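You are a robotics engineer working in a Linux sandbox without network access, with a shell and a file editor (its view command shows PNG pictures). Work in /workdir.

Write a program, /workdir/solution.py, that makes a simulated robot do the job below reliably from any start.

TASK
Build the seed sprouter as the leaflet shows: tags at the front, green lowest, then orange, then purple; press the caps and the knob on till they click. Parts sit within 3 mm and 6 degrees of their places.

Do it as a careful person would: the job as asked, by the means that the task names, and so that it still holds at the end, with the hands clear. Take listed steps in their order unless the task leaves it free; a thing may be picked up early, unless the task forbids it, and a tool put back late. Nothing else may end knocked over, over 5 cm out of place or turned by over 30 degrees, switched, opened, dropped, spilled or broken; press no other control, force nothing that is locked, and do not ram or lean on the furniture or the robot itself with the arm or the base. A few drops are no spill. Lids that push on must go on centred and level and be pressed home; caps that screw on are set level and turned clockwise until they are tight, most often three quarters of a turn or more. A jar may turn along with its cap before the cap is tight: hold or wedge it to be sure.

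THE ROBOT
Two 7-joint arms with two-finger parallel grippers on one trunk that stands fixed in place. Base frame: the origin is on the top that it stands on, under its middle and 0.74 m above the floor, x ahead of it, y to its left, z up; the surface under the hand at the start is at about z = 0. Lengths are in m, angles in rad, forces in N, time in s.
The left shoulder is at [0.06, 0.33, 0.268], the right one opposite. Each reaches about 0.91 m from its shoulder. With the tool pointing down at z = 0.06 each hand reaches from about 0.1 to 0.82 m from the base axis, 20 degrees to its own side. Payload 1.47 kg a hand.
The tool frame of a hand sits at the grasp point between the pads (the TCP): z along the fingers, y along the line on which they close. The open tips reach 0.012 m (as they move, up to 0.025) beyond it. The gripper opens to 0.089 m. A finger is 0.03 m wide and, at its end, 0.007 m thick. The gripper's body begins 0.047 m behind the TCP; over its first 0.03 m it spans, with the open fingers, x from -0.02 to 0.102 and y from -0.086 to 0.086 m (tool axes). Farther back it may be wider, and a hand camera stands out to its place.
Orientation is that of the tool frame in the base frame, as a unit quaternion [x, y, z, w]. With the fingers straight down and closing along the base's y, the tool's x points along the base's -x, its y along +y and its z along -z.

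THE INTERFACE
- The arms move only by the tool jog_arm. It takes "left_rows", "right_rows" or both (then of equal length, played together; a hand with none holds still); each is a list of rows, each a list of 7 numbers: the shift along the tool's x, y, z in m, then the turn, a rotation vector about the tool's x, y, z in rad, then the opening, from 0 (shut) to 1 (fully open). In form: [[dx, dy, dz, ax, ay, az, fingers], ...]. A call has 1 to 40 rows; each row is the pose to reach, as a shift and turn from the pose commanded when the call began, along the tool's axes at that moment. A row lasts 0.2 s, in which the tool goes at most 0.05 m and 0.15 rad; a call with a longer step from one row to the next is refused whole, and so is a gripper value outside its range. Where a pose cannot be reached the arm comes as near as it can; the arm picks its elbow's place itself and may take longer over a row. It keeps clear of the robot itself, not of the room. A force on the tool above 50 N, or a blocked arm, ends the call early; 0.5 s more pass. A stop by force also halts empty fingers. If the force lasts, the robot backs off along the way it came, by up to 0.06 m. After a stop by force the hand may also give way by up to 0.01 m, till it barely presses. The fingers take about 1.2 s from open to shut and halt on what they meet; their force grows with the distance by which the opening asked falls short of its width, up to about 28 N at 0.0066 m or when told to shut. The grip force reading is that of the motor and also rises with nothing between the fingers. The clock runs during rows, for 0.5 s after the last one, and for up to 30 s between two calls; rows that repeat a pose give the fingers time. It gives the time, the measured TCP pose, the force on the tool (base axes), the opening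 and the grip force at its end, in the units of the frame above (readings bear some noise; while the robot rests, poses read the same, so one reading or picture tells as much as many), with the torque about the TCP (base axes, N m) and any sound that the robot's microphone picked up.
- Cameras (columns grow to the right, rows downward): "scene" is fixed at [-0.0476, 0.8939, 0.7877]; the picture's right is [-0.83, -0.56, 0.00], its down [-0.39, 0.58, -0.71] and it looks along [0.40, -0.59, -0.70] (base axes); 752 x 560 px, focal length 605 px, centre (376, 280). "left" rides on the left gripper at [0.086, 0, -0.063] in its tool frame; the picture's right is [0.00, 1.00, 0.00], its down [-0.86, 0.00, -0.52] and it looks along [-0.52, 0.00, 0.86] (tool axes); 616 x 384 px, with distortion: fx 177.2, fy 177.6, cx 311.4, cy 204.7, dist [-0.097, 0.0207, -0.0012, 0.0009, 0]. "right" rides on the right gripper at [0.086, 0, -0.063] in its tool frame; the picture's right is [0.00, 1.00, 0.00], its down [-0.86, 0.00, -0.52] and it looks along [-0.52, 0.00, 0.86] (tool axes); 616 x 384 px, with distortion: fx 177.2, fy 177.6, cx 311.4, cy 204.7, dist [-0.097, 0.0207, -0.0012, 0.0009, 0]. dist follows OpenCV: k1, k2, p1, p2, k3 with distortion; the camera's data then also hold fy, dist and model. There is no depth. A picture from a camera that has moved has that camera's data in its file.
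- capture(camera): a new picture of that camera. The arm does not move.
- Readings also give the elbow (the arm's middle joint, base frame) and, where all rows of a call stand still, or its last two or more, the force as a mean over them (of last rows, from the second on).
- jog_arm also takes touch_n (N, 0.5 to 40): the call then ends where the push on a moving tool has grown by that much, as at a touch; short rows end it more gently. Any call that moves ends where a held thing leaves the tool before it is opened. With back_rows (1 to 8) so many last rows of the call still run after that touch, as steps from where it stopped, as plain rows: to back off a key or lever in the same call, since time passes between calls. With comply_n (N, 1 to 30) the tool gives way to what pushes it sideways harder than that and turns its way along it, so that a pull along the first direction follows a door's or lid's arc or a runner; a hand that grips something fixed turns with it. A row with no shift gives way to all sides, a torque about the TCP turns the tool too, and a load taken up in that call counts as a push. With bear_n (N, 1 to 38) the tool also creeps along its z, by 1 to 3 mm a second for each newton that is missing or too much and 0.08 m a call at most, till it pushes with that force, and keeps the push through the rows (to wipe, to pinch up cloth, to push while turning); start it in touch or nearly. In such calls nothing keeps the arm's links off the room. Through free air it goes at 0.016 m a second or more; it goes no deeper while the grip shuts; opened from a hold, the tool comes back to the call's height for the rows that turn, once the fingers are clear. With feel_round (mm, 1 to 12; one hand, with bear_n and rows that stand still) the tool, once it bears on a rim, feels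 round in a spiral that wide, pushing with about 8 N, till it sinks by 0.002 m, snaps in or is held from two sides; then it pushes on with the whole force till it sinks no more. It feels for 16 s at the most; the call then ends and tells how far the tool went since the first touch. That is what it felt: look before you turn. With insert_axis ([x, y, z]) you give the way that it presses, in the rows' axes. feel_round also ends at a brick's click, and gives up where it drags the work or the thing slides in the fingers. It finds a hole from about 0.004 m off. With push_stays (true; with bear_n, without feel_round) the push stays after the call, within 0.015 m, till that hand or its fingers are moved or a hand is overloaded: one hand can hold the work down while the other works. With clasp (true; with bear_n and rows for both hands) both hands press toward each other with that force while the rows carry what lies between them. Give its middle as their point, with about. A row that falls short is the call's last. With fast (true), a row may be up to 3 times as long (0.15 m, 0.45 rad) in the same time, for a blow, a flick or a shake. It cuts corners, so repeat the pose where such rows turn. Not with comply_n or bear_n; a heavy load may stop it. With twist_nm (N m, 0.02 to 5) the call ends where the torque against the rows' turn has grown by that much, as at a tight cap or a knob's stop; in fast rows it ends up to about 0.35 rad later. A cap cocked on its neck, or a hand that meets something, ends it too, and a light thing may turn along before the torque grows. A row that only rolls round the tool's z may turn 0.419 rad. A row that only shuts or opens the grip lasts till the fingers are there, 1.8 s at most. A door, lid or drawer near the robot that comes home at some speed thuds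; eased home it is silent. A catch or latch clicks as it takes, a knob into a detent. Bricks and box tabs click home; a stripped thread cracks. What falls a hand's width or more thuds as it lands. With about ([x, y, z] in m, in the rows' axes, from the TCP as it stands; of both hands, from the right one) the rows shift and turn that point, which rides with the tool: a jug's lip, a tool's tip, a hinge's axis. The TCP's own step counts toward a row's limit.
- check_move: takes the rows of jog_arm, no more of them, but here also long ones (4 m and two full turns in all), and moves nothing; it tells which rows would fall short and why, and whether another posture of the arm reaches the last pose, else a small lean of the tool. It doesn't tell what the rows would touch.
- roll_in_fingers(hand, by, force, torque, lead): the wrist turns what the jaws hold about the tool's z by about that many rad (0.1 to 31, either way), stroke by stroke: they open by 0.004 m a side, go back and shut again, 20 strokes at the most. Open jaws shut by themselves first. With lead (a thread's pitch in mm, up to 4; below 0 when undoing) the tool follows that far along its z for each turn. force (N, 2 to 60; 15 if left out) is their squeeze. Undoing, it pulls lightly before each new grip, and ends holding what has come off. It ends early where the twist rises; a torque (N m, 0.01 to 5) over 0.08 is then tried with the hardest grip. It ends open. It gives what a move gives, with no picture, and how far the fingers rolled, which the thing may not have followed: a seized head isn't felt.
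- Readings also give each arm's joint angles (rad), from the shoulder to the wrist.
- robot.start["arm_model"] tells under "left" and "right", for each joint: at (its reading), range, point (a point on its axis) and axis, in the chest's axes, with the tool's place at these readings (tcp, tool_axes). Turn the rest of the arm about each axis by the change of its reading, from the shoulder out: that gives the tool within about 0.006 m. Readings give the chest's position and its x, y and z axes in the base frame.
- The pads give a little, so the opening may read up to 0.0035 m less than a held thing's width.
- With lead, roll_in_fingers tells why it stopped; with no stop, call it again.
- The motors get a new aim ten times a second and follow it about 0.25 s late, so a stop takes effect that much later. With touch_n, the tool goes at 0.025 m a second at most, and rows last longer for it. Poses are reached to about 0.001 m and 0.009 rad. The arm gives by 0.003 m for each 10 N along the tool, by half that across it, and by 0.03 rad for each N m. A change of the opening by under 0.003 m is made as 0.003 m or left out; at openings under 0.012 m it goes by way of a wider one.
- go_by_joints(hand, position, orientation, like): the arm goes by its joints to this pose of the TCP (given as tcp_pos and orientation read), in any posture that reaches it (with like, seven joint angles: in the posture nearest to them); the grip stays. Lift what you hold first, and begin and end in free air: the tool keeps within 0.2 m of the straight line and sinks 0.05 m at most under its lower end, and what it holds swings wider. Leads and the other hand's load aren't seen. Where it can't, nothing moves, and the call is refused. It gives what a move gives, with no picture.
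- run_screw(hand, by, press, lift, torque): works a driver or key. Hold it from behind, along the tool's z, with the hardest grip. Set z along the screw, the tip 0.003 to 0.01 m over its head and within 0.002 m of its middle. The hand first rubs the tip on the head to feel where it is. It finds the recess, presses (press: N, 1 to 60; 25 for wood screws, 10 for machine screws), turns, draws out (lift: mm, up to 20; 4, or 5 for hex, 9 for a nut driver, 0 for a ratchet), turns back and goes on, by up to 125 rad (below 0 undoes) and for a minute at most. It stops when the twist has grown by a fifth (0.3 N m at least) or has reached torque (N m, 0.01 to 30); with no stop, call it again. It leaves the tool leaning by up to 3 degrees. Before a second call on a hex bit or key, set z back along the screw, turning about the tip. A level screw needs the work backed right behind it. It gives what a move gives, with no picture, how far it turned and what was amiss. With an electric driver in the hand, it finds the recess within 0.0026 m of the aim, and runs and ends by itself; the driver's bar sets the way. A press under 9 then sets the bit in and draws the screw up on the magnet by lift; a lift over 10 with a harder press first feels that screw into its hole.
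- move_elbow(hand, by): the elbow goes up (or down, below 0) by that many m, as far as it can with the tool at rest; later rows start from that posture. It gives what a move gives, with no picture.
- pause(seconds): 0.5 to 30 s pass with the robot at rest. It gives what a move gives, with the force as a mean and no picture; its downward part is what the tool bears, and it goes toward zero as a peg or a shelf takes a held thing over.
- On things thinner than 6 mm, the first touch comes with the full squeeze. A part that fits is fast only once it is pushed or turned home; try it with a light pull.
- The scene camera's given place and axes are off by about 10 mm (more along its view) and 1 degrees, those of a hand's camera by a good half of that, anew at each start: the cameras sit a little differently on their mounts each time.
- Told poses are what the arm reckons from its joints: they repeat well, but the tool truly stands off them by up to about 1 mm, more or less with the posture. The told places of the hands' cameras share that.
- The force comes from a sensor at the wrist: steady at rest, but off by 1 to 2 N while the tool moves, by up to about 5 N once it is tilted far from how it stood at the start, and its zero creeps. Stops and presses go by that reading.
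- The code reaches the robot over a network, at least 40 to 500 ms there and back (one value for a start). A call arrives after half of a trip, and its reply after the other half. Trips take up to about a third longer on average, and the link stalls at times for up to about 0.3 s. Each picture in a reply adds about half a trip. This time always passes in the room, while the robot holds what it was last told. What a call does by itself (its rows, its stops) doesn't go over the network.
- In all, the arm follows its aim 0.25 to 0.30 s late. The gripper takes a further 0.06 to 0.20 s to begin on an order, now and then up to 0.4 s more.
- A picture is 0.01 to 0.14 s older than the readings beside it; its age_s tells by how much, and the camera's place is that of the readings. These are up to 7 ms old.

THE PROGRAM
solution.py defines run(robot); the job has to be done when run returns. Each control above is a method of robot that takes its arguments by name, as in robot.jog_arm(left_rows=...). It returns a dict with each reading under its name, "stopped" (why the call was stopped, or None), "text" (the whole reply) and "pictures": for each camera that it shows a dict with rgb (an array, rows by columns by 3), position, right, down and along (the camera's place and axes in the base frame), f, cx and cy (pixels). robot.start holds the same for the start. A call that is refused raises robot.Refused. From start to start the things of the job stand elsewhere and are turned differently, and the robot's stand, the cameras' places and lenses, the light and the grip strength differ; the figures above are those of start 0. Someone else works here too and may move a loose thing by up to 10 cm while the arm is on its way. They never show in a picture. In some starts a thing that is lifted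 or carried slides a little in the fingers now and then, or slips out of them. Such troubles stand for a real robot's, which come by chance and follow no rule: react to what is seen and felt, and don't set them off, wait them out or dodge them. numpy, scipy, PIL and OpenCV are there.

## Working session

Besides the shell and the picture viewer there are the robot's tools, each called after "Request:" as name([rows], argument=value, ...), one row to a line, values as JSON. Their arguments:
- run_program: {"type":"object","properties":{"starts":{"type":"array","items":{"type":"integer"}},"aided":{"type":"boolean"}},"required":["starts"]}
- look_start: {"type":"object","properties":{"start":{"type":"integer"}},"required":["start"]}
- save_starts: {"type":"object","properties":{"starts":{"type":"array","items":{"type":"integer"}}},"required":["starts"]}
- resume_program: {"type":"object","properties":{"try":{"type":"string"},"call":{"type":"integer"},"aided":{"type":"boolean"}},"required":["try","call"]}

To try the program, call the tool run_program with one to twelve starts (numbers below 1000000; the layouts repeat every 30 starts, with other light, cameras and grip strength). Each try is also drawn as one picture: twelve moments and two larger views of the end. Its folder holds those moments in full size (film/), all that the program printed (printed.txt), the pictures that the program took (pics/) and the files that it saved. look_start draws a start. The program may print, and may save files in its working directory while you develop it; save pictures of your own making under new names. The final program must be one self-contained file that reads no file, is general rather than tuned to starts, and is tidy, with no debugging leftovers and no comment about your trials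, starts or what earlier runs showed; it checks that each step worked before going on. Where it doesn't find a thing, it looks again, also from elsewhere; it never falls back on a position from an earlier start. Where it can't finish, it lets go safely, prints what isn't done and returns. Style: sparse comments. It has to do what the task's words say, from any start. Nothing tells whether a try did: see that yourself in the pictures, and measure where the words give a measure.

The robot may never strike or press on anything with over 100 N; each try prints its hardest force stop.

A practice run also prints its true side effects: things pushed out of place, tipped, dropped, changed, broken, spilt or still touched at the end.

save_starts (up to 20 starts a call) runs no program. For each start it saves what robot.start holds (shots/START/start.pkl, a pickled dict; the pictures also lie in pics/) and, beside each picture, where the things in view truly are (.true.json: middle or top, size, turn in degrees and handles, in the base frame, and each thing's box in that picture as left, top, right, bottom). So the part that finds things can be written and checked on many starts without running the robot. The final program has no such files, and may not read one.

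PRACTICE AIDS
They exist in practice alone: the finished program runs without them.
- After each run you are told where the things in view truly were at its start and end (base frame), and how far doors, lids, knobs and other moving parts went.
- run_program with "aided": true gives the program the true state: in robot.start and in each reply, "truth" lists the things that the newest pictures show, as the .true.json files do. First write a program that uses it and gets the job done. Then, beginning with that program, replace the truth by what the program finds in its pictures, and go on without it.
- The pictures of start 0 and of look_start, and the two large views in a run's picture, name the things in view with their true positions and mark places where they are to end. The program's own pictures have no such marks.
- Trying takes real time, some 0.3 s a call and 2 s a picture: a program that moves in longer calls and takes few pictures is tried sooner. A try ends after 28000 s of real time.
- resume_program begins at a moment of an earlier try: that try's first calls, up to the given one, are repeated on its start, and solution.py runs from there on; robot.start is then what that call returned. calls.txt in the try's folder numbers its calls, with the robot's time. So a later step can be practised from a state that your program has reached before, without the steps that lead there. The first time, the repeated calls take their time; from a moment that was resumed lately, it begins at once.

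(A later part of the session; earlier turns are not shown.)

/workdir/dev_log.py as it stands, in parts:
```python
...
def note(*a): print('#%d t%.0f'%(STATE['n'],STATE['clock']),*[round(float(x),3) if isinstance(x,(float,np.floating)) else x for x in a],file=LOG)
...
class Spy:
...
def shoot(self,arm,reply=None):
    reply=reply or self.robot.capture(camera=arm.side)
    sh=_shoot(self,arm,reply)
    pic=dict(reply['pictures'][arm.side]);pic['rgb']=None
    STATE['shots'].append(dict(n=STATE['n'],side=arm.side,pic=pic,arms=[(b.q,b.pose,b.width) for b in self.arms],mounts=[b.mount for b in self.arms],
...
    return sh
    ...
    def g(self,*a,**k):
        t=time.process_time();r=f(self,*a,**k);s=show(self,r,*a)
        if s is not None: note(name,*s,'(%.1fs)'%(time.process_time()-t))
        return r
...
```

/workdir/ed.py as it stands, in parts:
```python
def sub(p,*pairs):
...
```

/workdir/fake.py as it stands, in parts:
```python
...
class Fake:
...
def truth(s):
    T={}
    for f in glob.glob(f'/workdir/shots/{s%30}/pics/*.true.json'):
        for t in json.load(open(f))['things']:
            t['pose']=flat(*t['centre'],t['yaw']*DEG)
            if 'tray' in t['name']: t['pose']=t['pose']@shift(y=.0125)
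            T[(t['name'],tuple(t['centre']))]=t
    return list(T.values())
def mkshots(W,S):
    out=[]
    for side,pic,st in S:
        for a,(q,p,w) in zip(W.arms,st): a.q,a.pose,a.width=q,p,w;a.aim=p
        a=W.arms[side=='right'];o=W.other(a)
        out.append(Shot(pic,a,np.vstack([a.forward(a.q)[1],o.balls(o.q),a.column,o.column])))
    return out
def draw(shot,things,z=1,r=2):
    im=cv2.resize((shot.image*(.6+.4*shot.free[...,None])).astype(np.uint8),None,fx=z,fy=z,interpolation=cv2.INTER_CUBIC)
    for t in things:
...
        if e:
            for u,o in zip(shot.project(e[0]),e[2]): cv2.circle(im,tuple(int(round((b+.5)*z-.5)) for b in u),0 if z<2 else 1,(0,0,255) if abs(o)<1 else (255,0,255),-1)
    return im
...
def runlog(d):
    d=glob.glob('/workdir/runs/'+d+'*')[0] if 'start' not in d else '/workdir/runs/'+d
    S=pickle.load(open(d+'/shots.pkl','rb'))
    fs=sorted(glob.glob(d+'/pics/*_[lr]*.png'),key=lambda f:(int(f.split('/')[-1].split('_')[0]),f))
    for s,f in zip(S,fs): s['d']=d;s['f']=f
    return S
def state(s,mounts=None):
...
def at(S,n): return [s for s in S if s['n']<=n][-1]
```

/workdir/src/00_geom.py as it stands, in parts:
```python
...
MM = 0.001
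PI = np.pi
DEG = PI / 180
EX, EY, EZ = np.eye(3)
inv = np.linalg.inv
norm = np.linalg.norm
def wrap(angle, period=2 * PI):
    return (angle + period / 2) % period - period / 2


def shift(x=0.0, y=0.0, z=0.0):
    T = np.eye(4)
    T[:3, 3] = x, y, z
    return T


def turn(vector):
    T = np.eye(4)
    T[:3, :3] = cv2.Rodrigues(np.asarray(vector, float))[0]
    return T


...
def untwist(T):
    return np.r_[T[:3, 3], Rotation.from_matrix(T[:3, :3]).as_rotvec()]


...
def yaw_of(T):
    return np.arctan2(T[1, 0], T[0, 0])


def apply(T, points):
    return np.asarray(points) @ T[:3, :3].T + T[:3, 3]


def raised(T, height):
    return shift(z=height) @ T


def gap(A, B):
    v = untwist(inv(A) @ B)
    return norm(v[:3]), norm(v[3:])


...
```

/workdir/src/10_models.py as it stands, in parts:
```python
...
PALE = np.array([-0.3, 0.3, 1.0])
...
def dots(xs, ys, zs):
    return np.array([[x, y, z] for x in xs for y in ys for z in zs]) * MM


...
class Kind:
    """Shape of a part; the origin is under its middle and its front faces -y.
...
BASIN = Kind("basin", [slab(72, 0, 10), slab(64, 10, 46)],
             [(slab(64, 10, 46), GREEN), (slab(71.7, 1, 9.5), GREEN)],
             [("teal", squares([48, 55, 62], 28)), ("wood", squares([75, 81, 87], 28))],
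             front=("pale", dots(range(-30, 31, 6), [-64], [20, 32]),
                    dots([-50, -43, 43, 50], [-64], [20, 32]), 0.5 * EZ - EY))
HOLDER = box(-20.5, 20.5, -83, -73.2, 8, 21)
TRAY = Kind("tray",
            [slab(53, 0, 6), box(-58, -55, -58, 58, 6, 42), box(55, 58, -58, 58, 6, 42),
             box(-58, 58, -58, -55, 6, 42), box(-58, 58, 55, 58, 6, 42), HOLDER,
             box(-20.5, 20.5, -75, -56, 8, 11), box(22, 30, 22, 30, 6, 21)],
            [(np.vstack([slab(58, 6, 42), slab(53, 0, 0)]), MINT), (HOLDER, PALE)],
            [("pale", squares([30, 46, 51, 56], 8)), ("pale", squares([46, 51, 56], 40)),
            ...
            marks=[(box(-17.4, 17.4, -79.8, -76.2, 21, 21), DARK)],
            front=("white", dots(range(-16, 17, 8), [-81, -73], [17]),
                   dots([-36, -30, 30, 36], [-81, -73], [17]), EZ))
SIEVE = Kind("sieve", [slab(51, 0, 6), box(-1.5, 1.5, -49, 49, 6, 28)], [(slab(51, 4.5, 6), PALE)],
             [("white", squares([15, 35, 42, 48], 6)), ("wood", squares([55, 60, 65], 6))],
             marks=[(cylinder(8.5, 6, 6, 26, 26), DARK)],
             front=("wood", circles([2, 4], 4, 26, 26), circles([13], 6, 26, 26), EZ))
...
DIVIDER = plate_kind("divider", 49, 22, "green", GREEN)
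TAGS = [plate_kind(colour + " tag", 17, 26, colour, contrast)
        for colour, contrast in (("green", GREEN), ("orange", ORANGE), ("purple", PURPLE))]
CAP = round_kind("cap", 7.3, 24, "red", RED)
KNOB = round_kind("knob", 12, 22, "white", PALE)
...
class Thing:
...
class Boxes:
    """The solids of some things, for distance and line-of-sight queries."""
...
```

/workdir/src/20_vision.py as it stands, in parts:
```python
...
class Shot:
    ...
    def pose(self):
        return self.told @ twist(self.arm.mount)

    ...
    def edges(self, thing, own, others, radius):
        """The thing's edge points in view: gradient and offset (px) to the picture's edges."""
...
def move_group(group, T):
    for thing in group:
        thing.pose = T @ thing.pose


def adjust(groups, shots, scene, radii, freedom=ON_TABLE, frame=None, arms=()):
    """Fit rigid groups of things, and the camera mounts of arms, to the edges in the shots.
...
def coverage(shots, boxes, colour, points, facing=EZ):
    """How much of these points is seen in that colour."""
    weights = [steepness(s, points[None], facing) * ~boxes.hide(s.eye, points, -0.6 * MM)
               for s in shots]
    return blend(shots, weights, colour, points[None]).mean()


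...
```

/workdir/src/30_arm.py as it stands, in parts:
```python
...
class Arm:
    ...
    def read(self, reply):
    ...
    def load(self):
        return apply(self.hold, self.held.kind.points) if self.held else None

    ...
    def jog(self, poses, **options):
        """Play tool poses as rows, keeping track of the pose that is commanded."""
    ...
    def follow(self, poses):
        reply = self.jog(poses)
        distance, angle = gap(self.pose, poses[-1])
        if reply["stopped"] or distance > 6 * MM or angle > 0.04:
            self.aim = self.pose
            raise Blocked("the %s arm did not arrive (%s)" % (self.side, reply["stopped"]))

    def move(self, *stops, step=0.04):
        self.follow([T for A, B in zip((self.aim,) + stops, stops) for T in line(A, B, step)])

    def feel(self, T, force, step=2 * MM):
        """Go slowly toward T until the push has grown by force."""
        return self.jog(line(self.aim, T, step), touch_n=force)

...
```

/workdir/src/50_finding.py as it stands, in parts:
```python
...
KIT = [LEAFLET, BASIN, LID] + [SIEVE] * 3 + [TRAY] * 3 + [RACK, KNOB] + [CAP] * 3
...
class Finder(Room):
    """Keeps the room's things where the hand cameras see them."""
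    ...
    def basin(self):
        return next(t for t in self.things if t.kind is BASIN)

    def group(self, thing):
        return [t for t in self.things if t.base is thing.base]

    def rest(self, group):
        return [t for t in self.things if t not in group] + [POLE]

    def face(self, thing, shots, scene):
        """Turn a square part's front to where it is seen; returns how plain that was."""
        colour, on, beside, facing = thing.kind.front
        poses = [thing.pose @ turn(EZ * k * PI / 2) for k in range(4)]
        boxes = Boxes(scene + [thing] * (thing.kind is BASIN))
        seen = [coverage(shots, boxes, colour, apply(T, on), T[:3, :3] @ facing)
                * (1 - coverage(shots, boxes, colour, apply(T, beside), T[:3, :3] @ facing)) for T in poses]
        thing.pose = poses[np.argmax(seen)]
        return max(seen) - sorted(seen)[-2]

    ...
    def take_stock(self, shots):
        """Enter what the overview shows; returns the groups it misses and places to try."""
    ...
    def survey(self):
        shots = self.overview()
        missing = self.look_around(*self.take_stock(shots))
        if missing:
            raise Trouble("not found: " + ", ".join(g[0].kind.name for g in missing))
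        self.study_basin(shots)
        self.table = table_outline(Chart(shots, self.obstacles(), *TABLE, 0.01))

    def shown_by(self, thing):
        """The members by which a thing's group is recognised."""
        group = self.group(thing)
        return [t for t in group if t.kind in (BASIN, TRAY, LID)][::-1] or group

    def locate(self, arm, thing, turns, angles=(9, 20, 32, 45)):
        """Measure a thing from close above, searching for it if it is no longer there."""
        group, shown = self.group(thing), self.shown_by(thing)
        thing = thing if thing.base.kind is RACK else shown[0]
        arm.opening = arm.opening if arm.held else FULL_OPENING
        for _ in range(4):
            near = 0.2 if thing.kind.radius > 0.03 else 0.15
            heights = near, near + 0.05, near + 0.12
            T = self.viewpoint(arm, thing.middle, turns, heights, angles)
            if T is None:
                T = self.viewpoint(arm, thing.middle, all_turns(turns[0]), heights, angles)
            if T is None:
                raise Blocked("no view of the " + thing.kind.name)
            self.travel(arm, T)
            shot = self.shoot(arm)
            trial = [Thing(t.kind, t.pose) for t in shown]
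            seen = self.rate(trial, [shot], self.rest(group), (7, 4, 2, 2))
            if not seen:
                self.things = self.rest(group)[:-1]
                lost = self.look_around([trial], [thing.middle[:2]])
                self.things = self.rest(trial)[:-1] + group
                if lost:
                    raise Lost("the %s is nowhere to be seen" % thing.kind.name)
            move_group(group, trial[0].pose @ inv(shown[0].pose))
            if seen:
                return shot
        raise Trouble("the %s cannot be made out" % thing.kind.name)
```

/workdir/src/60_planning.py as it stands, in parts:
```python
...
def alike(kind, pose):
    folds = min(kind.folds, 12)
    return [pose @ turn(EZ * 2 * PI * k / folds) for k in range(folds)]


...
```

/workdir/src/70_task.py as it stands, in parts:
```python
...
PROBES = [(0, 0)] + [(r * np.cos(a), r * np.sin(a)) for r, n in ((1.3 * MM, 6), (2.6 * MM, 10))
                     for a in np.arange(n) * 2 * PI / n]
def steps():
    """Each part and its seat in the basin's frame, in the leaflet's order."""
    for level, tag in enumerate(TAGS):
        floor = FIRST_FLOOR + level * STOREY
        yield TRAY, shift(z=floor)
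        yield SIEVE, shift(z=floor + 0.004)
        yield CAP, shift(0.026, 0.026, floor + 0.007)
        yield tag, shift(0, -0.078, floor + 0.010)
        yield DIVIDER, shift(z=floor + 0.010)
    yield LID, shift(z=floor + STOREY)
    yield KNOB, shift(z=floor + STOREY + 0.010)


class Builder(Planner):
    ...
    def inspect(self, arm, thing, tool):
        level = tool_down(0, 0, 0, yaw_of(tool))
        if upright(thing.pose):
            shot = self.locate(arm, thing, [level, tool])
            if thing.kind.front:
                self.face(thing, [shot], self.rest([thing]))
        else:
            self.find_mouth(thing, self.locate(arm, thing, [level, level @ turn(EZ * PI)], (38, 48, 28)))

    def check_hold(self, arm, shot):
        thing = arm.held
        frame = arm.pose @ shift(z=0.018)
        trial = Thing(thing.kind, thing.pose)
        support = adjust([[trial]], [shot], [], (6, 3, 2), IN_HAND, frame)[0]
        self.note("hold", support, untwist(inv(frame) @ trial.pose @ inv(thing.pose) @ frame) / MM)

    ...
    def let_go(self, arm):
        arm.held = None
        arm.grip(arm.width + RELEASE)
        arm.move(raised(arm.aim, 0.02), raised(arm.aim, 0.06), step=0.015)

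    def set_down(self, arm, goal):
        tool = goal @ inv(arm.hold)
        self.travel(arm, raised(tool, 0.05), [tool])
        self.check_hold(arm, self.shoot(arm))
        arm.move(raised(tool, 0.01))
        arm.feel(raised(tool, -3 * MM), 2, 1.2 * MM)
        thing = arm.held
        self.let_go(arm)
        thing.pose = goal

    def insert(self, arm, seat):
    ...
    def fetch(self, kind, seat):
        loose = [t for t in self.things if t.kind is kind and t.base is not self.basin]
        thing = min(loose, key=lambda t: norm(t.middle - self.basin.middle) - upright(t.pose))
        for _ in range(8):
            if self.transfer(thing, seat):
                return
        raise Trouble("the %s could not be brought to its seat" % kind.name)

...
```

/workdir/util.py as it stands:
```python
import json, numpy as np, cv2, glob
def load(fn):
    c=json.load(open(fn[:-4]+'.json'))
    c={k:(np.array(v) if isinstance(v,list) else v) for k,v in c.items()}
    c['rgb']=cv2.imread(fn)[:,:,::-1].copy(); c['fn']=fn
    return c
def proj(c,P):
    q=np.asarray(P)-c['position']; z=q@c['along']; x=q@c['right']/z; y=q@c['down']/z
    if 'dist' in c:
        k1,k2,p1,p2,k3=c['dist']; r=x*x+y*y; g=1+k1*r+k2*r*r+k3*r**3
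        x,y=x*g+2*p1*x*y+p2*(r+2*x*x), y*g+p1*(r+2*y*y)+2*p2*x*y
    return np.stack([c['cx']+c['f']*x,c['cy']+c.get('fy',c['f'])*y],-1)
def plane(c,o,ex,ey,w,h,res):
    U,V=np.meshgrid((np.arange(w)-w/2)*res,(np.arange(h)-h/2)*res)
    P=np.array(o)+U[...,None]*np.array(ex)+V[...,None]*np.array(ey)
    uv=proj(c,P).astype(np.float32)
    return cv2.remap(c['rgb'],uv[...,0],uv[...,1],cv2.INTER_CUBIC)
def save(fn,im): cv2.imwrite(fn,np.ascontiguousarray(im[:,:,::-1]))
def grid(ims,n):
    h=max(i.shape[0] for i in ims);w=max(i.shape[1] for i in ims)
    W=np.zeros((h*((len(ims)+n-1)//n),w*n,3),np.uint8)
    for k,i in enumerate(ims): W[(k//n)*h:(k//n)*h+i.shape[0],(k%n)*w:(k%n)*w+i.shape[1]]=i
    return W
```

```bash
cd /workdir && cat dev_log.py fake.py lg.sh build.sh ed.py; cat kin.py mklay.py
```

```text
import pickle,time,traceback
np.set_printoptions(precision=2,suppress=True,linewidth=170)
LOG=open('log.txt','w',buffering=1);STATE={'n':0,'clock':0,'truth':None,'shots':[]}
def note(*a): print('#%d t%.0f'%(STATE['n'],STATE['clock']),*[round(float(x),3) if isinstance(x,(float,np.floating)) else x for x in a],file=LOG)
Builder.note=staticmethod(note)
class Spy:
    def __init__(s,r): s.r=r;s.start=r.start;s.Refused=r.Refused
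    def __getattr__(s,name):
        def f(**k):
            try: r=getattr(s.r,name)(**k)
            except s.Refused as e: note('REFUSED',name,e);raise
            STATE['n']+=1;STATE['clock']=r.get('clock',STATE['clock'])
            if r.get('truth') and name=='capture': STATE['truth']=r['truth']
            if name!='capture':
                sd=k.get('hand') or ('left' if 'left_rows' in k else 'right')
                o={a:b for a,b in k.items() if 'rows' not in a and name=='jog_arm'}
                ex=[l for l in r['text'].split('\n') if l and not l.startswith(('left_','right_','chest','clock','left joints','right joints'))];ex=[l.replace('the force on the tool changed by as much as was asked','TOUCH').split('; the commanded')[0] for l in ex]
                if o or r['stopped'] or ex or name!='jog_arm':
                    note('   ',name,sd,o,'pos',np.array(r[sd+'_tcp_pos'])*1000,'F',r[sd+'_wrist_force'],'w',r[sd+'_gripper_width'],' / '.join(ex)[:330])
            return r
        return f
_shoot=Builder.shoot
def shoot(self,arm,reply=None):
    reply=reply or self.robot.capture(camera=arm.side)
    sh=_shoot(self,arm,reply)
    pic=dict(reply['pictures'][arm.side]);pic['rgb']=None
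    STATE['shots'].append(dict(n=STATE['n'],side=arm.side,pic=pic,arms=[(b.q,b.pose,b.width) for b in self.arms],mounts=[b.mount for b in self.arms],
        things=[(t.kind.name,t.pose,t.base.kind.name) for t in self.things],held=self.things.index(arm.held) if arm.held in self.things else None,truth=reply.get('truth'),table=getattr(self,'table',None)))
    return sh
Builder.shoot=shoot
def traced(name,show):
    f=getattr(Builder,name)
    def g(self,*a,**k):
        t=time.process_time();r=f(self,*a,**k);s=show(self,r,*a)
        if s is not None: note(name,*s,'(%.1fs)'%(time.process_time()-t))
        return r
    setattr(Builder,name,g)
traced('rate',lambda s,r,g,sh,*a:(g[0].kind.name,r,g[0].middle*1000) if a[1:] else None)
traced('take_stock',lambda s,r,*a:([g[0].kind.name for g in r[0]],[b.mount*1000 for b in s.arms]))
traced('study_basin',lambda s,r,*a:([b.mount*1000 for b in s.arms],))
traced('face',lambda s,r,t,sh,*a:(t.kind.name,r) if t.kind is BASIN and t in s.things or len(sh)==1 and r<.5 else None)
traced('overlook',lambda s,r,*a:a)
traced('plan',lambda s,r,*a:())
_run=run
def run(robot):
    try: _run(Spy(robot))
    except Exception: note(traceback.format_exc());print('CRASH',traceback.format_exc()[-200:])
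    note('end');pickle.dump(STATE['shots'],open('shots.pkl','wb'))
from util import *
import pickle,time,sys
exec(''.join(open(f).read() for f in sorted(glob.glob('/workdir/src/*.py'))))
np.set_printoptions(precision=4,suppress=True,linewidth=170)
class Fake:
    class Refused(Exception): pass
    def __init__(s,n): s.start=pickle.load(open(f'/workdir/shots/{n%30}/start.pkl','rb'))
def truth(s):
    T={}
    for f in glob.glob(f'/workdir/shots/{s%30}/pics/*.true.json'):
        for t in json.load(open(f))['things']:
            t['pose']=flat(*t['centre'],t['yaw']*DEG)
            if 'tray' in t['name']: t['pose']=t['pose']@shift(y=.0125)
            T[(t['name'],tuple(t['centre']))]=t
    return list(T.values())
def mkshots(W,S):
    out=[]
    for side,pic,st in S:
        for a,(q,p,w) in zip(W.arms,st): a.q,a.pose,a.width=q,p,w;a.aim=p
        a=W.arms[side=='right'];o=W.other(a)
        out.append(Shot(pic,a,np.vstack([a.forward(a.q)[1],o.balls(o.q),a.column,o.column])))
    return out
def draw(shot,things,z=1,r=2):
    im=cv2.resize((shot.image*(.6+.4*shot.free[...,None])).astype(np.uint8),None,fx=z,fy=z,interpolation=cv2.INTER_CUBIC)
    for t in things:
        e=shot.edges(t,Boxes([x for x in things if x.base is t.base and len(x.kind.bodies+x.kind.marks)>1]),Boxes([o for o in things if o is not t]),r)
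        if e:
            for u,o in zip(shot.project(e[0]),e[2]): cv2.circle(im,tuple(int(round((b+.5)*z-.5)) for b in u),0 if z<2 else 1,(0,0,255) if abs(o)<1 else (255,0,255),-1)
    return im
KINDS={k.name:k for k in KIT+TAGS+[DIVIDER]}
def runlog(d):
    d=glob.glob('/workdir/runs/'+d+'*')[0] if 'start' not in d else '/workdir/runs/'+d
    S=pickle.load(open(d+'/shots.pkl','rb'))
    fs=sorted(glob.glob(d+'/pics/*_[lr]*.png'),key=lambda f:(int(f.split('/')[-1].split('_')[0]),f))
    for s,f in zip(S,fs): s['d']=d;s['f']=f
    return S
def state(s,mounts=None):
    W=Builder(Fake(int(s['d'].split('start')[-1])));W.note=print
    for a,m in zip(W.arms,mounts or s['mounts']): a.mount=m
    pic=dict(s['pic']);pic['rgb']=cv2.imread(s['f'])[:,:,::-1].copy()
    W.things=[Thing(KINDS[n],p) for n,p,b in s['things']]
    for t,(n,p,b) in zip(W.things,s['things']):
        if b!=n: t.base=next(x for x in W.things if x.kind.name==b)
    sh=mkshots(W,[(s['side'],pic,s['arms'])])[0]
    if s['held'] is not None: sh.arm.held=W.things[s['held']];sh.arm.hold=inv(sh.arm.pose)@sh.arm.held.pose
    W.table=s.get('table') if s.get('table') is not None else np.float32([[0,-.6],[.75,-.6],[.75,.7],[0,.7]])[:,None]
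    return W,sh
def at(S,n): return [s for s in S if s['n']<=n][-1]
#!/bin/bash
grep -v "go_by\|plan (\|touch_n': 6.*[0-9] $" /workdir/runs/$1*start$2/log.txt | sed "s/jog_arm //;s/(0.[0-9]s)//;s/stopped in row//;s/(right hand)//;s/(left hand)//;s/  */ /g;s/'touch_n': /T/" | cut -c1-330
#!/bin/bash
cd /workdir; cat src/*.py "$@" > solution.py; python3 -m py_compile solution.py
def sub(p,*pairs):
    p='/workdir/'+p;s=open(p).read()
    for a,b in zip(pairs[::2],pairs[1::2]):
        if isinstance(a,tuple):
            i=s.index(a[0]);j=s.index(a[1],i) if a[1] else len(s);s=s[:i]+b+s[j:]
        else:
            assert s.count(a)==1,(p,a,s.count(a));s=s.replace(a,b)
    open(p,'w').write(s)
from fake import *
import traceback
L=pickle.load(open('layouts.pkl','rb'))
def jog(self,poses,**o):
    T=poses[-1];f=self.posture(T)
    if f is None: raise Blocked('unreachable row %s'%T[:3,3])
    self.q=f[0];self.pose=self.aim=T;self.width=self.opening or W.lastwidth;W.rows+=len(poses)+3
    if self.held: self.held.pose=T@self.hold
    return {'stopped':None,'text':'click'}
Arm.jog=jog
class K(Builder):
    rows=0
    def note(s,*a):
        if a[0]=='plan': s.out.append('%s%s:%s%.1f%s'%(a[1][:3],'' if a[4] else '*',a[2][0],a[3],'(%.0fs)'%(time.time()-s.t) if time.time()-s.t>4 else ''))
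    def plan(s,*a): s.t=time.time();p=Builder.plan(s,*a);s.lastwidth=p[0].width;return p
    def shoot(s,*a): return None
    def rate(s,*a): return 1
    def face(s,*a): return 1
    def check_hold(s,*a): pass
    def confirm(s,*a): pass
    def vacant(s,*a): return True
    def press(s,*a): return True
    def find_mouth(s,c,sh):
        if not c.checked and rng.random()<.5: c.pose=c.pose@shift(z=CAP.height)@turn(EX*PI)
        c.checked=True
    def survey(s): pass
    def drive(s,arm,way,goal):
        o=s.other(arm);g=min(ball_gap(arm.balls(q),o.balls(o.q)) for q in way)
        if g<.02:
            q=min(way,key=lambda q:ball_gap(arm.balls(q),o.balls(o.q)));A,B=arm.balls(q),o.balls(o.q);D=norm(A[:,None,:3]-B[None,:,:3],axis=2)-A[:,None,3]-B[None,:,3]
            s.out.append('[ARMS %.3f %s %s %s]'%(g,np.array(np.unravel_index(D.argmin(),D.shape)),arm.forward(q)[0][:3,3].round(2),o.pose[:3,3].round(2)))
        s.rows+=len(way);arm.jog([goal])
for s in [int(a) for a in sys.argv[1:]] or sorted(L):
    rng=np.random.default_rng(s);W=K(Fake(s));W.out=[];th,W.table=L[s%30]
    W.things=[Thing(KINDS[n],p) for n,p,b in th]
    for t,(n,p,b) in zip(W.things,th):
        if b!=n: t.base=next(x for x in W.things if x.kind.name==b)
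    try:
        for a in W.arms: a.jog([tool_down(.44,.33*a.outward,.34,0)])
        W.build()
    except Trouble as e:
        W.out.append('FAIL %s @%s'%(e,[f.name for f in traceback.extract_tb(e.__traceback__)][2:]))
        tb=e.__traceback__
        while tb.tb_next: tb=tb.tb_next
        V=tb.tb_frame.f_locals
    print(s,'%.0fs'%(W.rows*.2),*W.out,flush=True)
from fake import *
import os
L=pickle.load(open('layouts.pkl','rb')) if os.path.exists('layouts.pkl') else {}
for s in (0,29,15,19,4,9):
    if s in L: continue
    W=Finder(Fake(s));shots=mkshots(W,pickle.load(open(glob.glob(f'runs/00[89]_start{s}/survey.pkl')[0],'rb')))
    W.take_stock(shots);L[s]=([(t.kind.name,t.pose,t.base.kind.name) for t in W.things],table_outline(Chart(shots,W.obstacles(),*TABLE,.01)))
for d in sorted(glob.glob('runs/*/shots.pkl')):
    s=int(d.split('start')[1].split('/')[0])%30
    S=[x for x in pickle.load(open(d,'rb')) if x.get('table') is not None]
    if S and s not in L: L[s]=(S[0]['things'],S[0]['table'])
pickle.dump(L,open('layouts.pkl','wb'));print(sorted(L))
```

```bash
cd /workdir; ./lg.sh 012 1 | tail -40; cat > t.py <<'E'
from fake import *
S=runlog('012')
print([s['n'] for s in S])
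ims=[]
for n in (127,129):
    s=at(S,n);W,sh=state(s)
    ims.append(draw(sh,[t for t in W.things if t.kind is TRAY],1))
cv2.imwrite('v/a.png',np.hstack(ims)[:,:,::-1])
E
python3 t.py
```

```text
#129 t323 seen 0.272 3.141
#129 t323 plan tray left 0.004 True [0.39 0.08 0.04]
#131 t328 rate tray 0.817 [488.36 243.41 21. ] 
#131 t328 face tray 0.051 
#131 t328 seen 0.391 3.141
#131 t328 plan tray left 0.013 True [0.39 0.08 0.04]
#133 t332 rate tray 0.706 [487.96 243.6 21. ] 
#133 t332 face tray 0.217 
#133 t332 seen 0.45 3.141
#133 t332 plan tray left 0.005 True [0.39 0.08 0.04]
#135 t337 rate tray 0.819 [488.25 243.46 21. ] 
#135 t337 face tray 0.043 
#135 t337 seen 0.326 3.141
#135 t337 plan tray left 0.013 True [0.39 0.08 0.04]
#137 t341 rate tray 0.726 [487.99 243.67 21. ] 
#137 t341 face tray 0.244 
#137 t341 seen 0.336 3.14
#137 t341 plan tray left 0.003 True [0.39 0.08 0.04]
#139 t346 rate tray 0.812 [488.23 243.52 21. ] 
#139 t346 face tray 0.063 
#139 t346 seen 0.282 3.139
#139 t346 plan tray left 0.013 True [0.39 0.08 0.04]
#141 t350 rate tray 0.708 [488.13 243.72 21. ] 
#141 t350 face tray 0.201 
#141 t350 seen 0.219 3.141
#141 t350 Traceback (most recent call last):
 File "solution.py", line 1302, in run
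 try: _run(Spy(robot))
 ~~~~^^^^^^^^^^^^
 File "solution.py", line 1254, in run
 Builder(robot).build()
 ~~~~~~~~~~~~~~~~~~~~^^
 File "solution.py", line 1250, in build
 self.fetch(kind, seat)
 ~~~~~~~~~~^^^^^^^^^^^^
 File "solution.py", line 1244, in fetch
 raise Trouble("the %s could not be brought to its seat" % kind.name)
<run_path>.Trouble: the tray could not be brought to its seat

#141 t350 end
[0, 0, 4, 7, 9, 14, 16, 18, 20, 24, 27, 29, 31, 33, 37, 39, 41, 43, 45, 48, 54, 60, 66, 72, 74, 80, 86, 93, 99, 101, 108, 114, 121, 127, 129, 131, 133, 135, 137, 139, 141]
```

View /workdir/v/a.png

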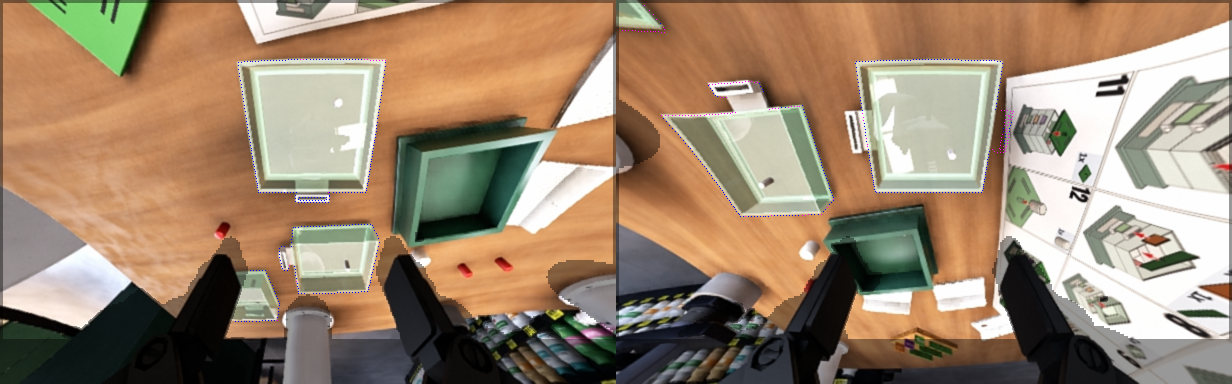

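```bash
cd /workdir && cat > t.py <<'E'
from fake import *
np.set_printoptions(precision=2)
S=runlog('012')
HK=Kind('h',[HOLDER],[(HOLDER,PALE)])
on=dots(range(-18,19,6),[-81.4,-74.7],[21]);bes=np.vstack([dots([-33,-27,27,33],[-81,-73],[14])])
for n in (127,129,131):
    s=at(S,n);W,sh=state(s)
    for t in W.things:
      if t.kind is TRAY and norm(t.middle-sh.eye)<.3:
        sc=W.rest([t]);adjust([[t]],[sh],sc,(7,4,2,2));B=Boxes(sc)
        P=[t.pose@turn(EZ*k*PI/2) for k in range(4)]
        c,o,b,f=TRAY.front
        print(n,t.middle)
        for nm,col,p in (('white on',c,o),('white bes',c,b),('pale on2','pale',on),('wood bes2','wood',bes)):
            print('  ',nm,np.array([coverage([sh],B,col,apply(T,p)) for T in P]))
        E=[sh.edges(Thing(HK,T),Boxes([]),B,2) for T in P]
        print('   edges',np.array([(abs(e[2])<1.2).mean() if e else -1 for e in E]))
E
python3 t.py
```

```text
127 [0.3  0.24 0.02]
   white on [0.6  0.01 0.18 0.  ]
   white bes [0.01 0.01 0.18 0.  ]
   pale on2 [0.97 0.87 0.23 0.  ]
   wood bes2 [0.8  0.01 0.72 1.  ]
   edges [0.65 0.   0.   0.  ]
127 [0.49 0.24 0.02]
   white on [0.03 0.   0.07 0.  ]
   white bes [0.   0.   0.09 0.  ]
   pale on2 [1.   0.   0.17 0.  ]
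   wood bes2 [0.63 1.   0.84 1.  ]
   edges [0.8 0.  0.  0. ]
129 [0.3  0.25 0.02]
   white on [0.93 0.01 0.5  0.  ]
   white bes [0.   0.01 0.5  0.  ]
   pale on2 [0.99 0.98 0.01 0.  ]
   wood bes2 [0.86 0.01 0.5  1.  ]
   edges [0.9  0.   0.23 0.03]
129 [0.49 0.24 0.02]
   white on [0.07 0.   0.23 0.  ]
   white bes [0.09 0.   0.   0.  ]
   pale on2 [0.31 0.   1.   0.  ]
   wood bes2 [0.84 1.   1.   0.68]
   edges [0.   0.   0.64 0.  ]
131 [0.3  0.25 0.02]
   white on [0.65 0.01 0.18 0.  ]
   white bes [0.01 0.01 0.18 0.  ]
   pale on2 [0.99 0.89 0.21 0.  ]
   wood bes2 [0.8  0.01 0.71 1.  ]
   edges [0.7 0.  0.  0. ]
131 [0.49 0.24 0.02]
   white on [0.01 0.   0.07 0.  ]
   white bes [0.   0.   0.09 0.  ]
   pale on2 [0.99 0.   0.16 0.  ]
   wood bes2 [0.67 1.   0.84 1.  ]
   edges [0.97 0.03 0.04 0.  ]
```

```bash
cd /workdir && python3 - <<'E'
from ed import sub
sub('src/10_models.py','''front=("white", dots(range(-16, 17, 8), [-81, -73], [17]),
                   dots([-36, -30, 30, 36], [-81, -73], [17]), EZ))''','''front=("pale", dots(range(-18, 19, 6), [-81.4, -74.7], [21]),
                   dots([-34, -28, 28, 34], [-81.4, -74.7], [21]), EZ))''')
sub('src/50_finding.py','def face(self, thing, shots, scene):','def face(self, thing, shots, scene, trust=0.0):',
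'''        thing.pose = poses[np.argmax(seen)]
''','''        seen[0] += trust
        thing.pose = poses[np.argmax(seen)]
''')
sub('src/70_task.py','self.face(thing, [shot], self.rest([thing]))','self.face(thing, [shot], self.rest([thing]), trust=0.25)')
sub('dev_log.py',"def g(self,*a,**k):","def g(self,*a,**k):")
E
cat > tstock.py <<'E'
from fake import *
def check(W,s):
    T=truth(s);out=[]
    for t in W.things:
        if t.kind in (TRAY,SIEVE,BASIN):
            c=[x for x in T if t.kind.name in x['name']]
            if not c: continue
            x=min(c,key=lambda x:norm(x['pose'][:2,3]-t.pose[:2,3]))
            out.append('%s %.1f %.0f'%(t.kind.name[:2],norm(x['pose'][:2,3]-t.pose[:2,3])*1e3,wrap(yaw_of(x['pose'])-yaw_of(t.pose))/DEG))
    return out
if __name__=='__main__':
  for s in [int(a) for a in sys.argv[1:]]:
    W=Finder(Fake(s));shots=mkshots(W,pickle.load(open(glob.glob(f'runs/00[89]_start{s}/survey.pkl')[0],'rb')))
    m=W.take_stock(shots);print(s,[g[0].kind.name for g in m[0]],check(W,s),flush=True)
E
(python3 tstock.py 0 29 15 & python3 tstock.py 19 4 9; wait); ./build.sh dev_log.py
```

```text
0 [] ['ba 0.4 0', 'si 1.0 -0', 'si 1.0 -0', 'si 1.3 -0', 'tr 0.9 -0', 'tr 0.8 0', 'tr 1.4 0']
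19 [] ['ba 0.8 0', 'si 1.0 1', 'si 0.7 -0', 'si 1.3 1', 'tr 1.0 0', 'tr 0.7 1', 'tr 1.7 -0']
4 [] ['ba 1.0 0', 'si 0.6 0', 'si 0.6 -0', 'si 1.0 -0', 'tr 0.4 -0', 'tr 0.6 1', 'tr 0.6 0']
29 [] ['ba 1.1 -0', 'si 0.4 0', 'si 1.0 0', 'si 0.7 -0', 'tr 0.7 1', 'tr 0.6 1', 'tr 1.2 -90']
9 [] ['ba 0.2 -0', 'si 0.3 0', 'si 0.5 0', 'si 0.5 0', 'tr 0.2 0', 'tr 0.8 0', 'tr 0.6 0']
15 [] ['ba 0.9 -0', 'si 1.1 -0', 'si 1.4 0', 'si 0.8 0', 'tr 1.0 0', 'tr 0.4 0', 'tr 0.4 0']
```

Request:
run_program(starts=[1], aided=true)

```text
start 1: the program ran to its end; ended at 421 s after 173 calls; force stops 0; side effects: none; picture: runs/013_start1/film.png
truly, at the start (base frame, m): sprouter basin middle [0.393, 0.078, 0.023], turned -90.0 degrees; sprouting tray middle [0.296, 0.258, 0.021], turned 173.0 degrees; seed sieve middle [0.342, -0.078, 0.014], turned -107.0 degrees; sieve divider middle [0.359, -0.372, 0.017], turned -56.0 degrees; mung tag middle [0.378, -0.256, 0.019], turned -56.0 degrees; sprouting tray middle [0.475, 0.246, 0.021], turned -100.0 degrees; seed sieve middle [0.585, -0.251, 0.014], turned 115.0 degrees; sieve divider middle [0.393, -0.35, 0.017], turned -56.0 degrees; lentil tag middle [0.311, -0.3, 0.019], turned -56.0 degrees; seed sieve middle [0.499, -0.085, 0.014], turned -87.0 degrees; sieve divider middle [0.426, -0.328, 0.017], turned -56.0 degrees; radish tag middle [0.344, -0.278, 0.019], turned -56.0 degrees; sprouting tray middle [0.203, 0.432, 0.021], turned -94.0 degrees; sprouter lid middle [0.656, 0.403, 0.013], turned 121.0 degrees; siphon cap middle [0.121, -0.104, 0.008], turned -148.0 degrees; siphon cap middle [0.271, 0.044, 0.008], turned 102.0 degrees
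truly, at the end (base frame, m): sprouter basin middle [0.393, 0.078, 0.023], turned -90.0 degrees; sprouting tray middle [0.296, 0.258, 0.021], turned 173.0 degrees; seed sieve middle [0.393, 0.077, 0.057], turned -90.0 degrees; sieve divider middle [0.359, -0.372, 0.017], turned -56.0 degrees; mung tag middle [0.378, -0.256, 0.019], turned -56.0 degrees; sprouting tray middle [0.381, 0.077, 0.06], turned -90.0 degrees; seed sieve middle [0.585, -0.251, 0.014], turned 115.0 degrees; sieve divider middle [0.393, -0.35, 0.017], turned -56.0 degrees; lentil tag middle [0.311, -0.3, 0.019], turned -56.0 degrees; seed sieve middle [0.499, -0.085, 0.014], turned -87.0 degrees; sieve divider middle [0.426, -0.328, 0.017], turned -56.0 degrees; radish tag middle [0.344, -0.278, 0.019], turned -56.0 degrees; sprouting tray middle [0.203, 0.432, 0.021], turned -94.0 degrees; sprouter lid middle [0.656, 0.403, 0.013], turned 121.0 degrees; siphon cap middle [0.375, 0.4, 0.012], turned -10.0 degrees; siphon cap middle [0.42, 0.051, 0.056], turned 112.0 degrees
CRASH ^^^^^^^^^^^^^^^^^^
  File "solution.py", line 636, in follow
    raise Blocked("the %s arm did not arrive (%s)" % (self.side, reply["stopped"]))
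<run_path>.Blocked: the left arm did not arrive (None)
```

```bash
cd /workdir && ./lg.sh 013 1 | sed -n '/plan tray/,$p'
```

```text
#125 t319 plan tray left 0.005 True [0.39 0.08 0.04]
#127 t321 rate tray 0.809 [488.1 243.47 21. ] 
#127 t321 seen 0.695 0.001
#133 t332 rate basin 0.726 [393.22 76.82 23. ] 
#133 t332 hold 0.652 [0.6 0.52 1.24 0.63 0.85 1.28]
#135 t334 hold 0.806 [-0.24 0.01 0.38 -0.07 4.27 2.03]
#136 t338 left {T5} pos [394. 20.9 87.7] F [0.0, 0.5, 0.9] w 0.003 11 : TOUCH
#136 t338 short -0.116
#139 t341 plan sieve right 0.116 True [0.39 0.08 0.04]
#142 t350 rate sieve 0.893 [342.26 -78.58 14. ] 
#142 t350 seen 0.752 0.002
#148 t360 rate tray 0.779 [393.63 77.15 60. ] 
#148 t360 hold 0.786 [ 0.2 0.25 0.4 0.75 -7.9 1.39]
#150 t362 hold 0.768 [ 0.18 -0.02 -0.39 -0.8 12.29 -3.27]
#151 t369 right {T5} pos [394.8 77.9 80. ] F [0.1, 0.0, 0.5] w 0.003 27 : TOUCH
#151 t369 short 0.099
#154 t372 plan cap left 0.006 True [0.42 0.05 0.05]
#157 t385 rate cap 0.912 [200.39 -1.14 12. ] 
#157 t385 seen 1.207 0.0
#163 t399 rate tray 0.743 [393.28 76.86 60. ] 
#163 t399 hold 0.818 [ 0.22 -0.13 0.19 0.2 0.02 -0. ]
#165 t402 hold 0.8 [-0.13 0.12 0.36 -0.19 -9.57 0. ]
#166 t406 left {T5} pos [419.9 51.1 97. ] F [-0.8, 0.4, 0.7] w 0.015 17 : TOUCH
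#166 t406 short 13.799
#168 t409 left {T5} pos [420.7 51.5 97.2] F [-1.2, 0.4, 0.4] w 0.015 4 : TOUCH
#168 t409 short 13.999
#170 t413 left {T5} pos [420. 52.2 81.9] F [-0.6, -0.1, 0.8] w 0.015 12 : TOUCH
#170 t413 short -1.301
#171 t417 left {'bear_n': 25} pos [420.1 51.3 79.1] F [-10.0, 6.6, 24.5] w 0.015 heard: snap
#171 t417 pressed -4.101
#173 t420 Traceback (most recent call last):
 File "solution.py", line 1303, in run
 try: _run(Spy(robot))
 ~~~~^^^^^^^^^^^^
 File "solution.py", line 1255, in run
 Builder(robot).build()
 ~~~~~~~~~~~~~~~~~~~~^^
 File "solution.py", line 1251, in build
 self.fetch(kind, seat)
 ~~~~~~~~~~^^^^^^^^^^^^
 File "solution.py", line 1243, in fetch
 if self.transfer(thing, seat):
 ~~~~~~~~~~~~~^^^^^^^^^^^^^
 File "solution.py", line 1225, in transfer
 self.insert(plan.arm, inv(self.basin.pose) @ plan.goal)
 ~~~~~~~~~~~^^^^^^^^^^^^^^^^^^^^^^^^^^^^^^^^^^^^^^^^^^^^
 File "solution.py", line 1205, in insert
 self.let_go(arm)
 ~~~~~~~~~~~^^^^^
 File "solution.py", line 1172, in let_go
 arm.move(raised(arm.aim, 0.02), raised(arm.aim, 0.06), step=0.015)
 ~~~~~~~~^^^^^^^^^^^^^^^^^^^^^^^^^^^^^^^^^^^^^^^^^^^^^^^^^^^^^^^^^^
 File "solution.py", line 639, in move
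 self.follow([T for A, B in zip((self.aim,) + stops, stops) for T in line(A, B, step)])
 ~~~~~~~~~~~^^^^^^^^^^^^^^^^^^^^^^^^^^^^^^^^^^^^^^^^^^^^^^^^^^^^^^^^^^^^^^^^^^^^^^^^^^^
 File "solution.py", line 636, in follow
 raise Blocked("the %s arm did not arrive (%s)" % (self.side, reply["stopped"]))
<run_path>.Blocked: the left arm did not arrive (None)

#173 t420 end
```

```bash
cd /workdir && tail -12 runs/013_start1/calls.txt | cut -c1-260; cat > t.py <<'E'
from fake import *
np.set_printoptions(precision=2)
S=runlog('013')
ims=[]
for n in (135,138,148,150,153,163,165):
    s=at(S,n);W,sh=state(s)
    sh0=W.shown_by(W.basin);tr=[Thing(t.kind,t.pose) for t in sh0]
    sup=adjust([tr],[sh],W.rest(W.group(W.basin)),(5,3,2,2))
    print(s['n'],s['side'],[t.kind.name for t in tr],sup,tr[0].pose[:2,3]*1e3,yaw_of(tr[0].pose)/DEG,'pipe',apply(tr[0].pose,[.026,.026,0])*1e3)
    if n in (163,165): ims.append(draw(sh,tr+[sh.arm.held],1))
cv2.imwrite('v/a.png',np.hstack(ims)[:,:,::-1])
E
python3 t.py
```

```text
162 399.4 s jog_arm
163 399.6 s capture
164 401.7 s jog_arm
165 401.9 s capture
166 406.2 s jog_arm
167 407.4 s jog_arm
168 408.9 s jog_arm
169 410.1 s jog_arm
170 413.2 s jog_arm
171 417.0 s jog_arm
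172 418.8 s jog_arm
173 420.5 s jog_arm
135 left ['basin'] [np.float64(0.7819548872180451)] [392.9   77.12] -89.56276692893518 pipe [419.09  51.31  -0.  ]
135 left ['basin'] [np.float64(0.7819548872180451)] [392.9   77.12] -89.56276692893518 pipe [419.09  51.31  -0.  ]
148 right ['tray', 'basin'] [np.float64(0.9846153846153847)] [393.63  77.16] -89.65879906070413 pipe [419.79  51.31  39.  ]
150 right ['tray', 'basin'] [np.float64(0.926829268292683)] [393.16  77.57] -89.7213343050304 pipe [419.28  51.7   39.  ]
150 right ['tray', 'basin'] [np.float64(0.926829268292683)] [393.16  77.57] -89.7213343050304 pipe [419.28  51.7   39.  ]
163 left ['tray', 'basin'] [np.float64(0.9912663755458515)] [393.28  76.86] -89.69231706319223 pipe [419.42  51.    39.  ]
165 left ['tray', 'basin'] [np.float64(0.856)] [393.65  77.83] -89.48816997759464 pipe [419.88  52.07  39.  ]
```

View /workdir/v/a.png

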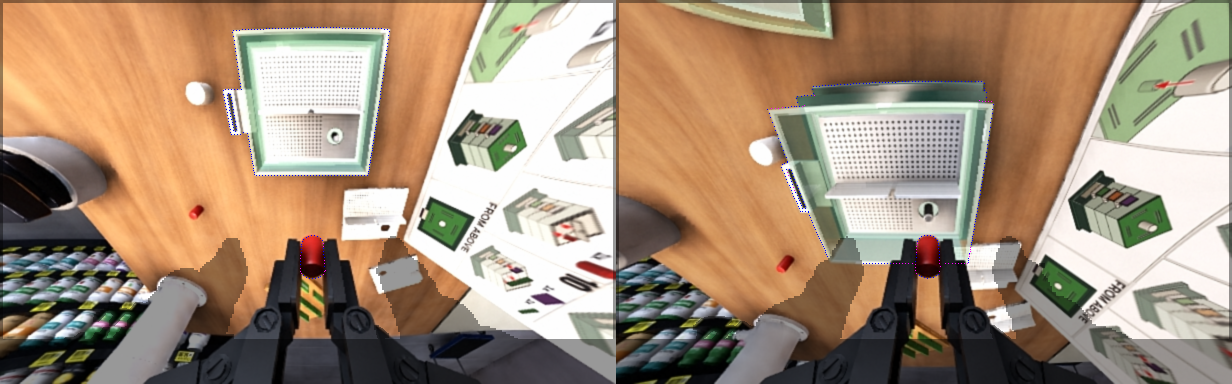

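```bash
cd /workdir && cat > dev_resume.py <<'E'

import glob
RES=eval(open('/workdir/resume.txt').read())
def restore(robot):
    d=glob.glob('/workdir/runs/'+RES['run']+'*')[0];S=pickle.load(open(d+'/shots.pkl','rb'))
    s=[x for x in S if x['n']>=RES['shot']][0]
    st=pickle.load(open('/workdir/shots/%d/start.pkl'%(int(d.split('start')[-1])%30),'rb'))
    st.update({k:v for k,v in robot.start.items()});robot.start=st
    STATE['n']=RES['call']
    W=Builder(robot);K={k.name:k for k in KIT+TAGS+[DIVIDER]}
    for a,m in zip(W.arms,s['mounts']): a.mount=m
    W.things=[Thing(K[n],p) for n,p,b in s['things']]
    for t,(n,p,b) in zip(W.things,s['things']):
        if b!=n: t.base=next(x for x in W.things if x.kind.name==b)
    arm=W.arms[s['side']=='right'];W.table=s['table']
    if s['held'] is not None: arm.held=W.things[s['held']];arm.hold=inv(s['arms'][s['side']=='right'][1])@arm.held.pose;arm.opening=0
    return W,arm
def _run(robot):
    W,arm=restore(robot)
    todo=list(steps())[len(W.group(W.basin))-1:][:RES.get('steps',99)]
    if 'code' in RES: exec(open(RES['code']).read(),{**globals(),**locals()});return
    if arm.held:
        kind,seat=todo.pop(0)
        goal=min(alike(kind,W.basin.pose@seat),key=lambda T:gap(T,arm.held.pose)[1])
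        W.insert(arm,inv(W.basin.pose)@goal)
    for kind,seat in todo: W.fetch(kind,seat)
E
python3 - <<'E'
from ed import sub
sub('src/70_task.py',('        self.check_hold(arm, self.shoot(arm))\n        for x, y in PROBES','        self.let_go(arm)\n        thing.pose, thing.base'),
'''        shot = self.shoot(arm)
        self.check_hold(arm, shot)
        shown = self.shown_by(basin)
        trial = [Thing(t.kind, t.pose) for t in shown]
        support = adjust([trial], [shot], self.rest(self.group(basin)), (5, 3, 2, 2))[0]
        self.note("hover", support, untwist(inv(shown[0].pose) @ trial[0].pose) / MM)
        move_group(self.group(basin), trial[0].pose @ inv(shown[0].pose))
        goal = basin.pose @ seat
        tool = goal @ inv(arm.hold)
        for x, y in PROBES[:7]:
            T = shift(x, y) @ tool
            if x or y:
                arm.move(raised(arm.aim, 3 * MM), raised(T, arm.aim[2, 3] + 3 * MM - T[2, 3]))
            else:
                arm.move(raised(T, arm.aim[2, 3] - 3 * MM - T[2, 3]))
            arm.feel(raised(T, -6 * MM), 5)
            short = thing.pose[2, 3] - goal[2, 3]
            self.note("short", short / MM, (arm.pose - tool)[:2, 3] / MM)
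            if short < 5 * MM:
                break
        if thing.kind in (CAP, KNOB):
            arm.jog([arm.aim] * 15, bear_n=25)
            self.note("pressed", (thing.pose[2, 3] - goal[2, 3]) / MM)
            arm.jog([arm.aim] * 2, touch_n=30)
''',"floor + 0.007","floor + 0.005")
sub('src/30_arm.py','''        reply = self.jog(poses)
        distance, angle = gap(self.pose, poses[-1])
        if reply["stopped"] or distance > 6 * MM or angle > 0.04:
''','''        reply = self.jog(poses)
        distance, angle = gap(self.pose, poses[-1])
        if reply["stopped"] or distance > 12 * MM or angle > 0.06:
''')
E
echo "dict(run='013',call=162,shot=163)" > resume.txt; ./build.sh dev_log.py dev_resume.py
```

```text
(no output)
```

Request:
resume_program(try="013_start1", call=162, aided=true)

```text
start 1: the program ran to its end; ended at 608 s after 107 calls; force stops 0; side effects: none; picture: runs/014_start1/film.png
truly, at the start (base frame, m): sprouter basin middle [0.393, 0.078, 0.023], turned -90.0 degrees; sprouting tray middle [0.296, 0.258, 0.021], turned 173.0 degrees; seed sieve middle [0.342, -0.078, 0.014], turned -107.0 degrees; sieve divider middle [0.359, -0.372, 0.017], turned -56.0 degrees; mung tag middle [0.378, -0.256, 0.019], turned -56.0 degrees; sprouting tray middle [0.475, 0.246, 0.021], turned -100.0 degrees; seed sieve middle [0.585, -0.251, 0.014], turned 115.0 degrees; sieve divider middle [0.393, -0.35, 0.017], turned -56.0 degrees; lentil tag middle [0.311, -0.3, 0.019], turned -56.0 degrees; seed sieve middle [0.499, -0.085, 0.014], turned -87.0 degrees; sieve divider middle [0.426, -0.328, 0.017], turned -56.0 degrees; radish tag middle [0.344, -0.278, 0.019], turned -56.0 degrees; sprouting tray middle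 [0.203, 0.432, 0.021], turned -94.0 degrees; sprouter lid middle [0.656, 0.403, 0.013], turned 121.0 degrees; siphon cap middle [0.121, -0.104, 0.008], turned -148.0 degrees; siphon cap middle [0.271, 0.044, 0.008], turned 102.0 degrees
truly, at the end (base frame, m): sprouter basin middle [0.393, 0.078, 0.023], turned -90.0 degrees; sprouting tray middle [0.38, 0.079, 0.095], turned -89.0 degrees; seed sieve middle [0.392, 0.078, 0.057], turned -90.0 degrees; sieve divider middle [0.36, -0.372, 0.017], turned -56.0 degrees; mung tag middle [0.315, 0.077, 0.064], turned -90.0 degrees; sprouting tray middle [0.38, 0.078, 0.06], turned -90.0 degrees; seed sieve middle [0.585, -0.251, 0.014], turned 115.0 degrees; sieve divider middle [0.393, -0.35, 0.017], turned -56.0 degrees; lentil tag middle [0.311, -0.3, 0.019], turned -56.0 degrees; seed sieve middle [0.393, 0.078, 0.092], turned -90.0 degrees; radish tag middle [0.344, -0.278, 0.019], turned -56.0 degrees; sprouting tray middle [0.203, 0.432, 0.021], turned -94.0 degrees; sprouter lid middle [0.656, 0.403, 0.013], turned 121.0 degrees; siphon cap middle [0.375, 0.4, 0.012], turned -10.0 degrees; siphon cap middle [0.419, 0.053, 0.091], turned 180.0 degrees; lid knob middle [0.26, 0.097, 0.012], turned -64.0 degrees
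CRASH ^^^^^^^^^^^^^^^^^
  File "solution.py", line 636, in follow
    raise Blocked("the %s arm did not arrive (%s)" % (self.side, reply["stopped"]))
<run_path>.Blocked: the right arm did not arrive (None)
```

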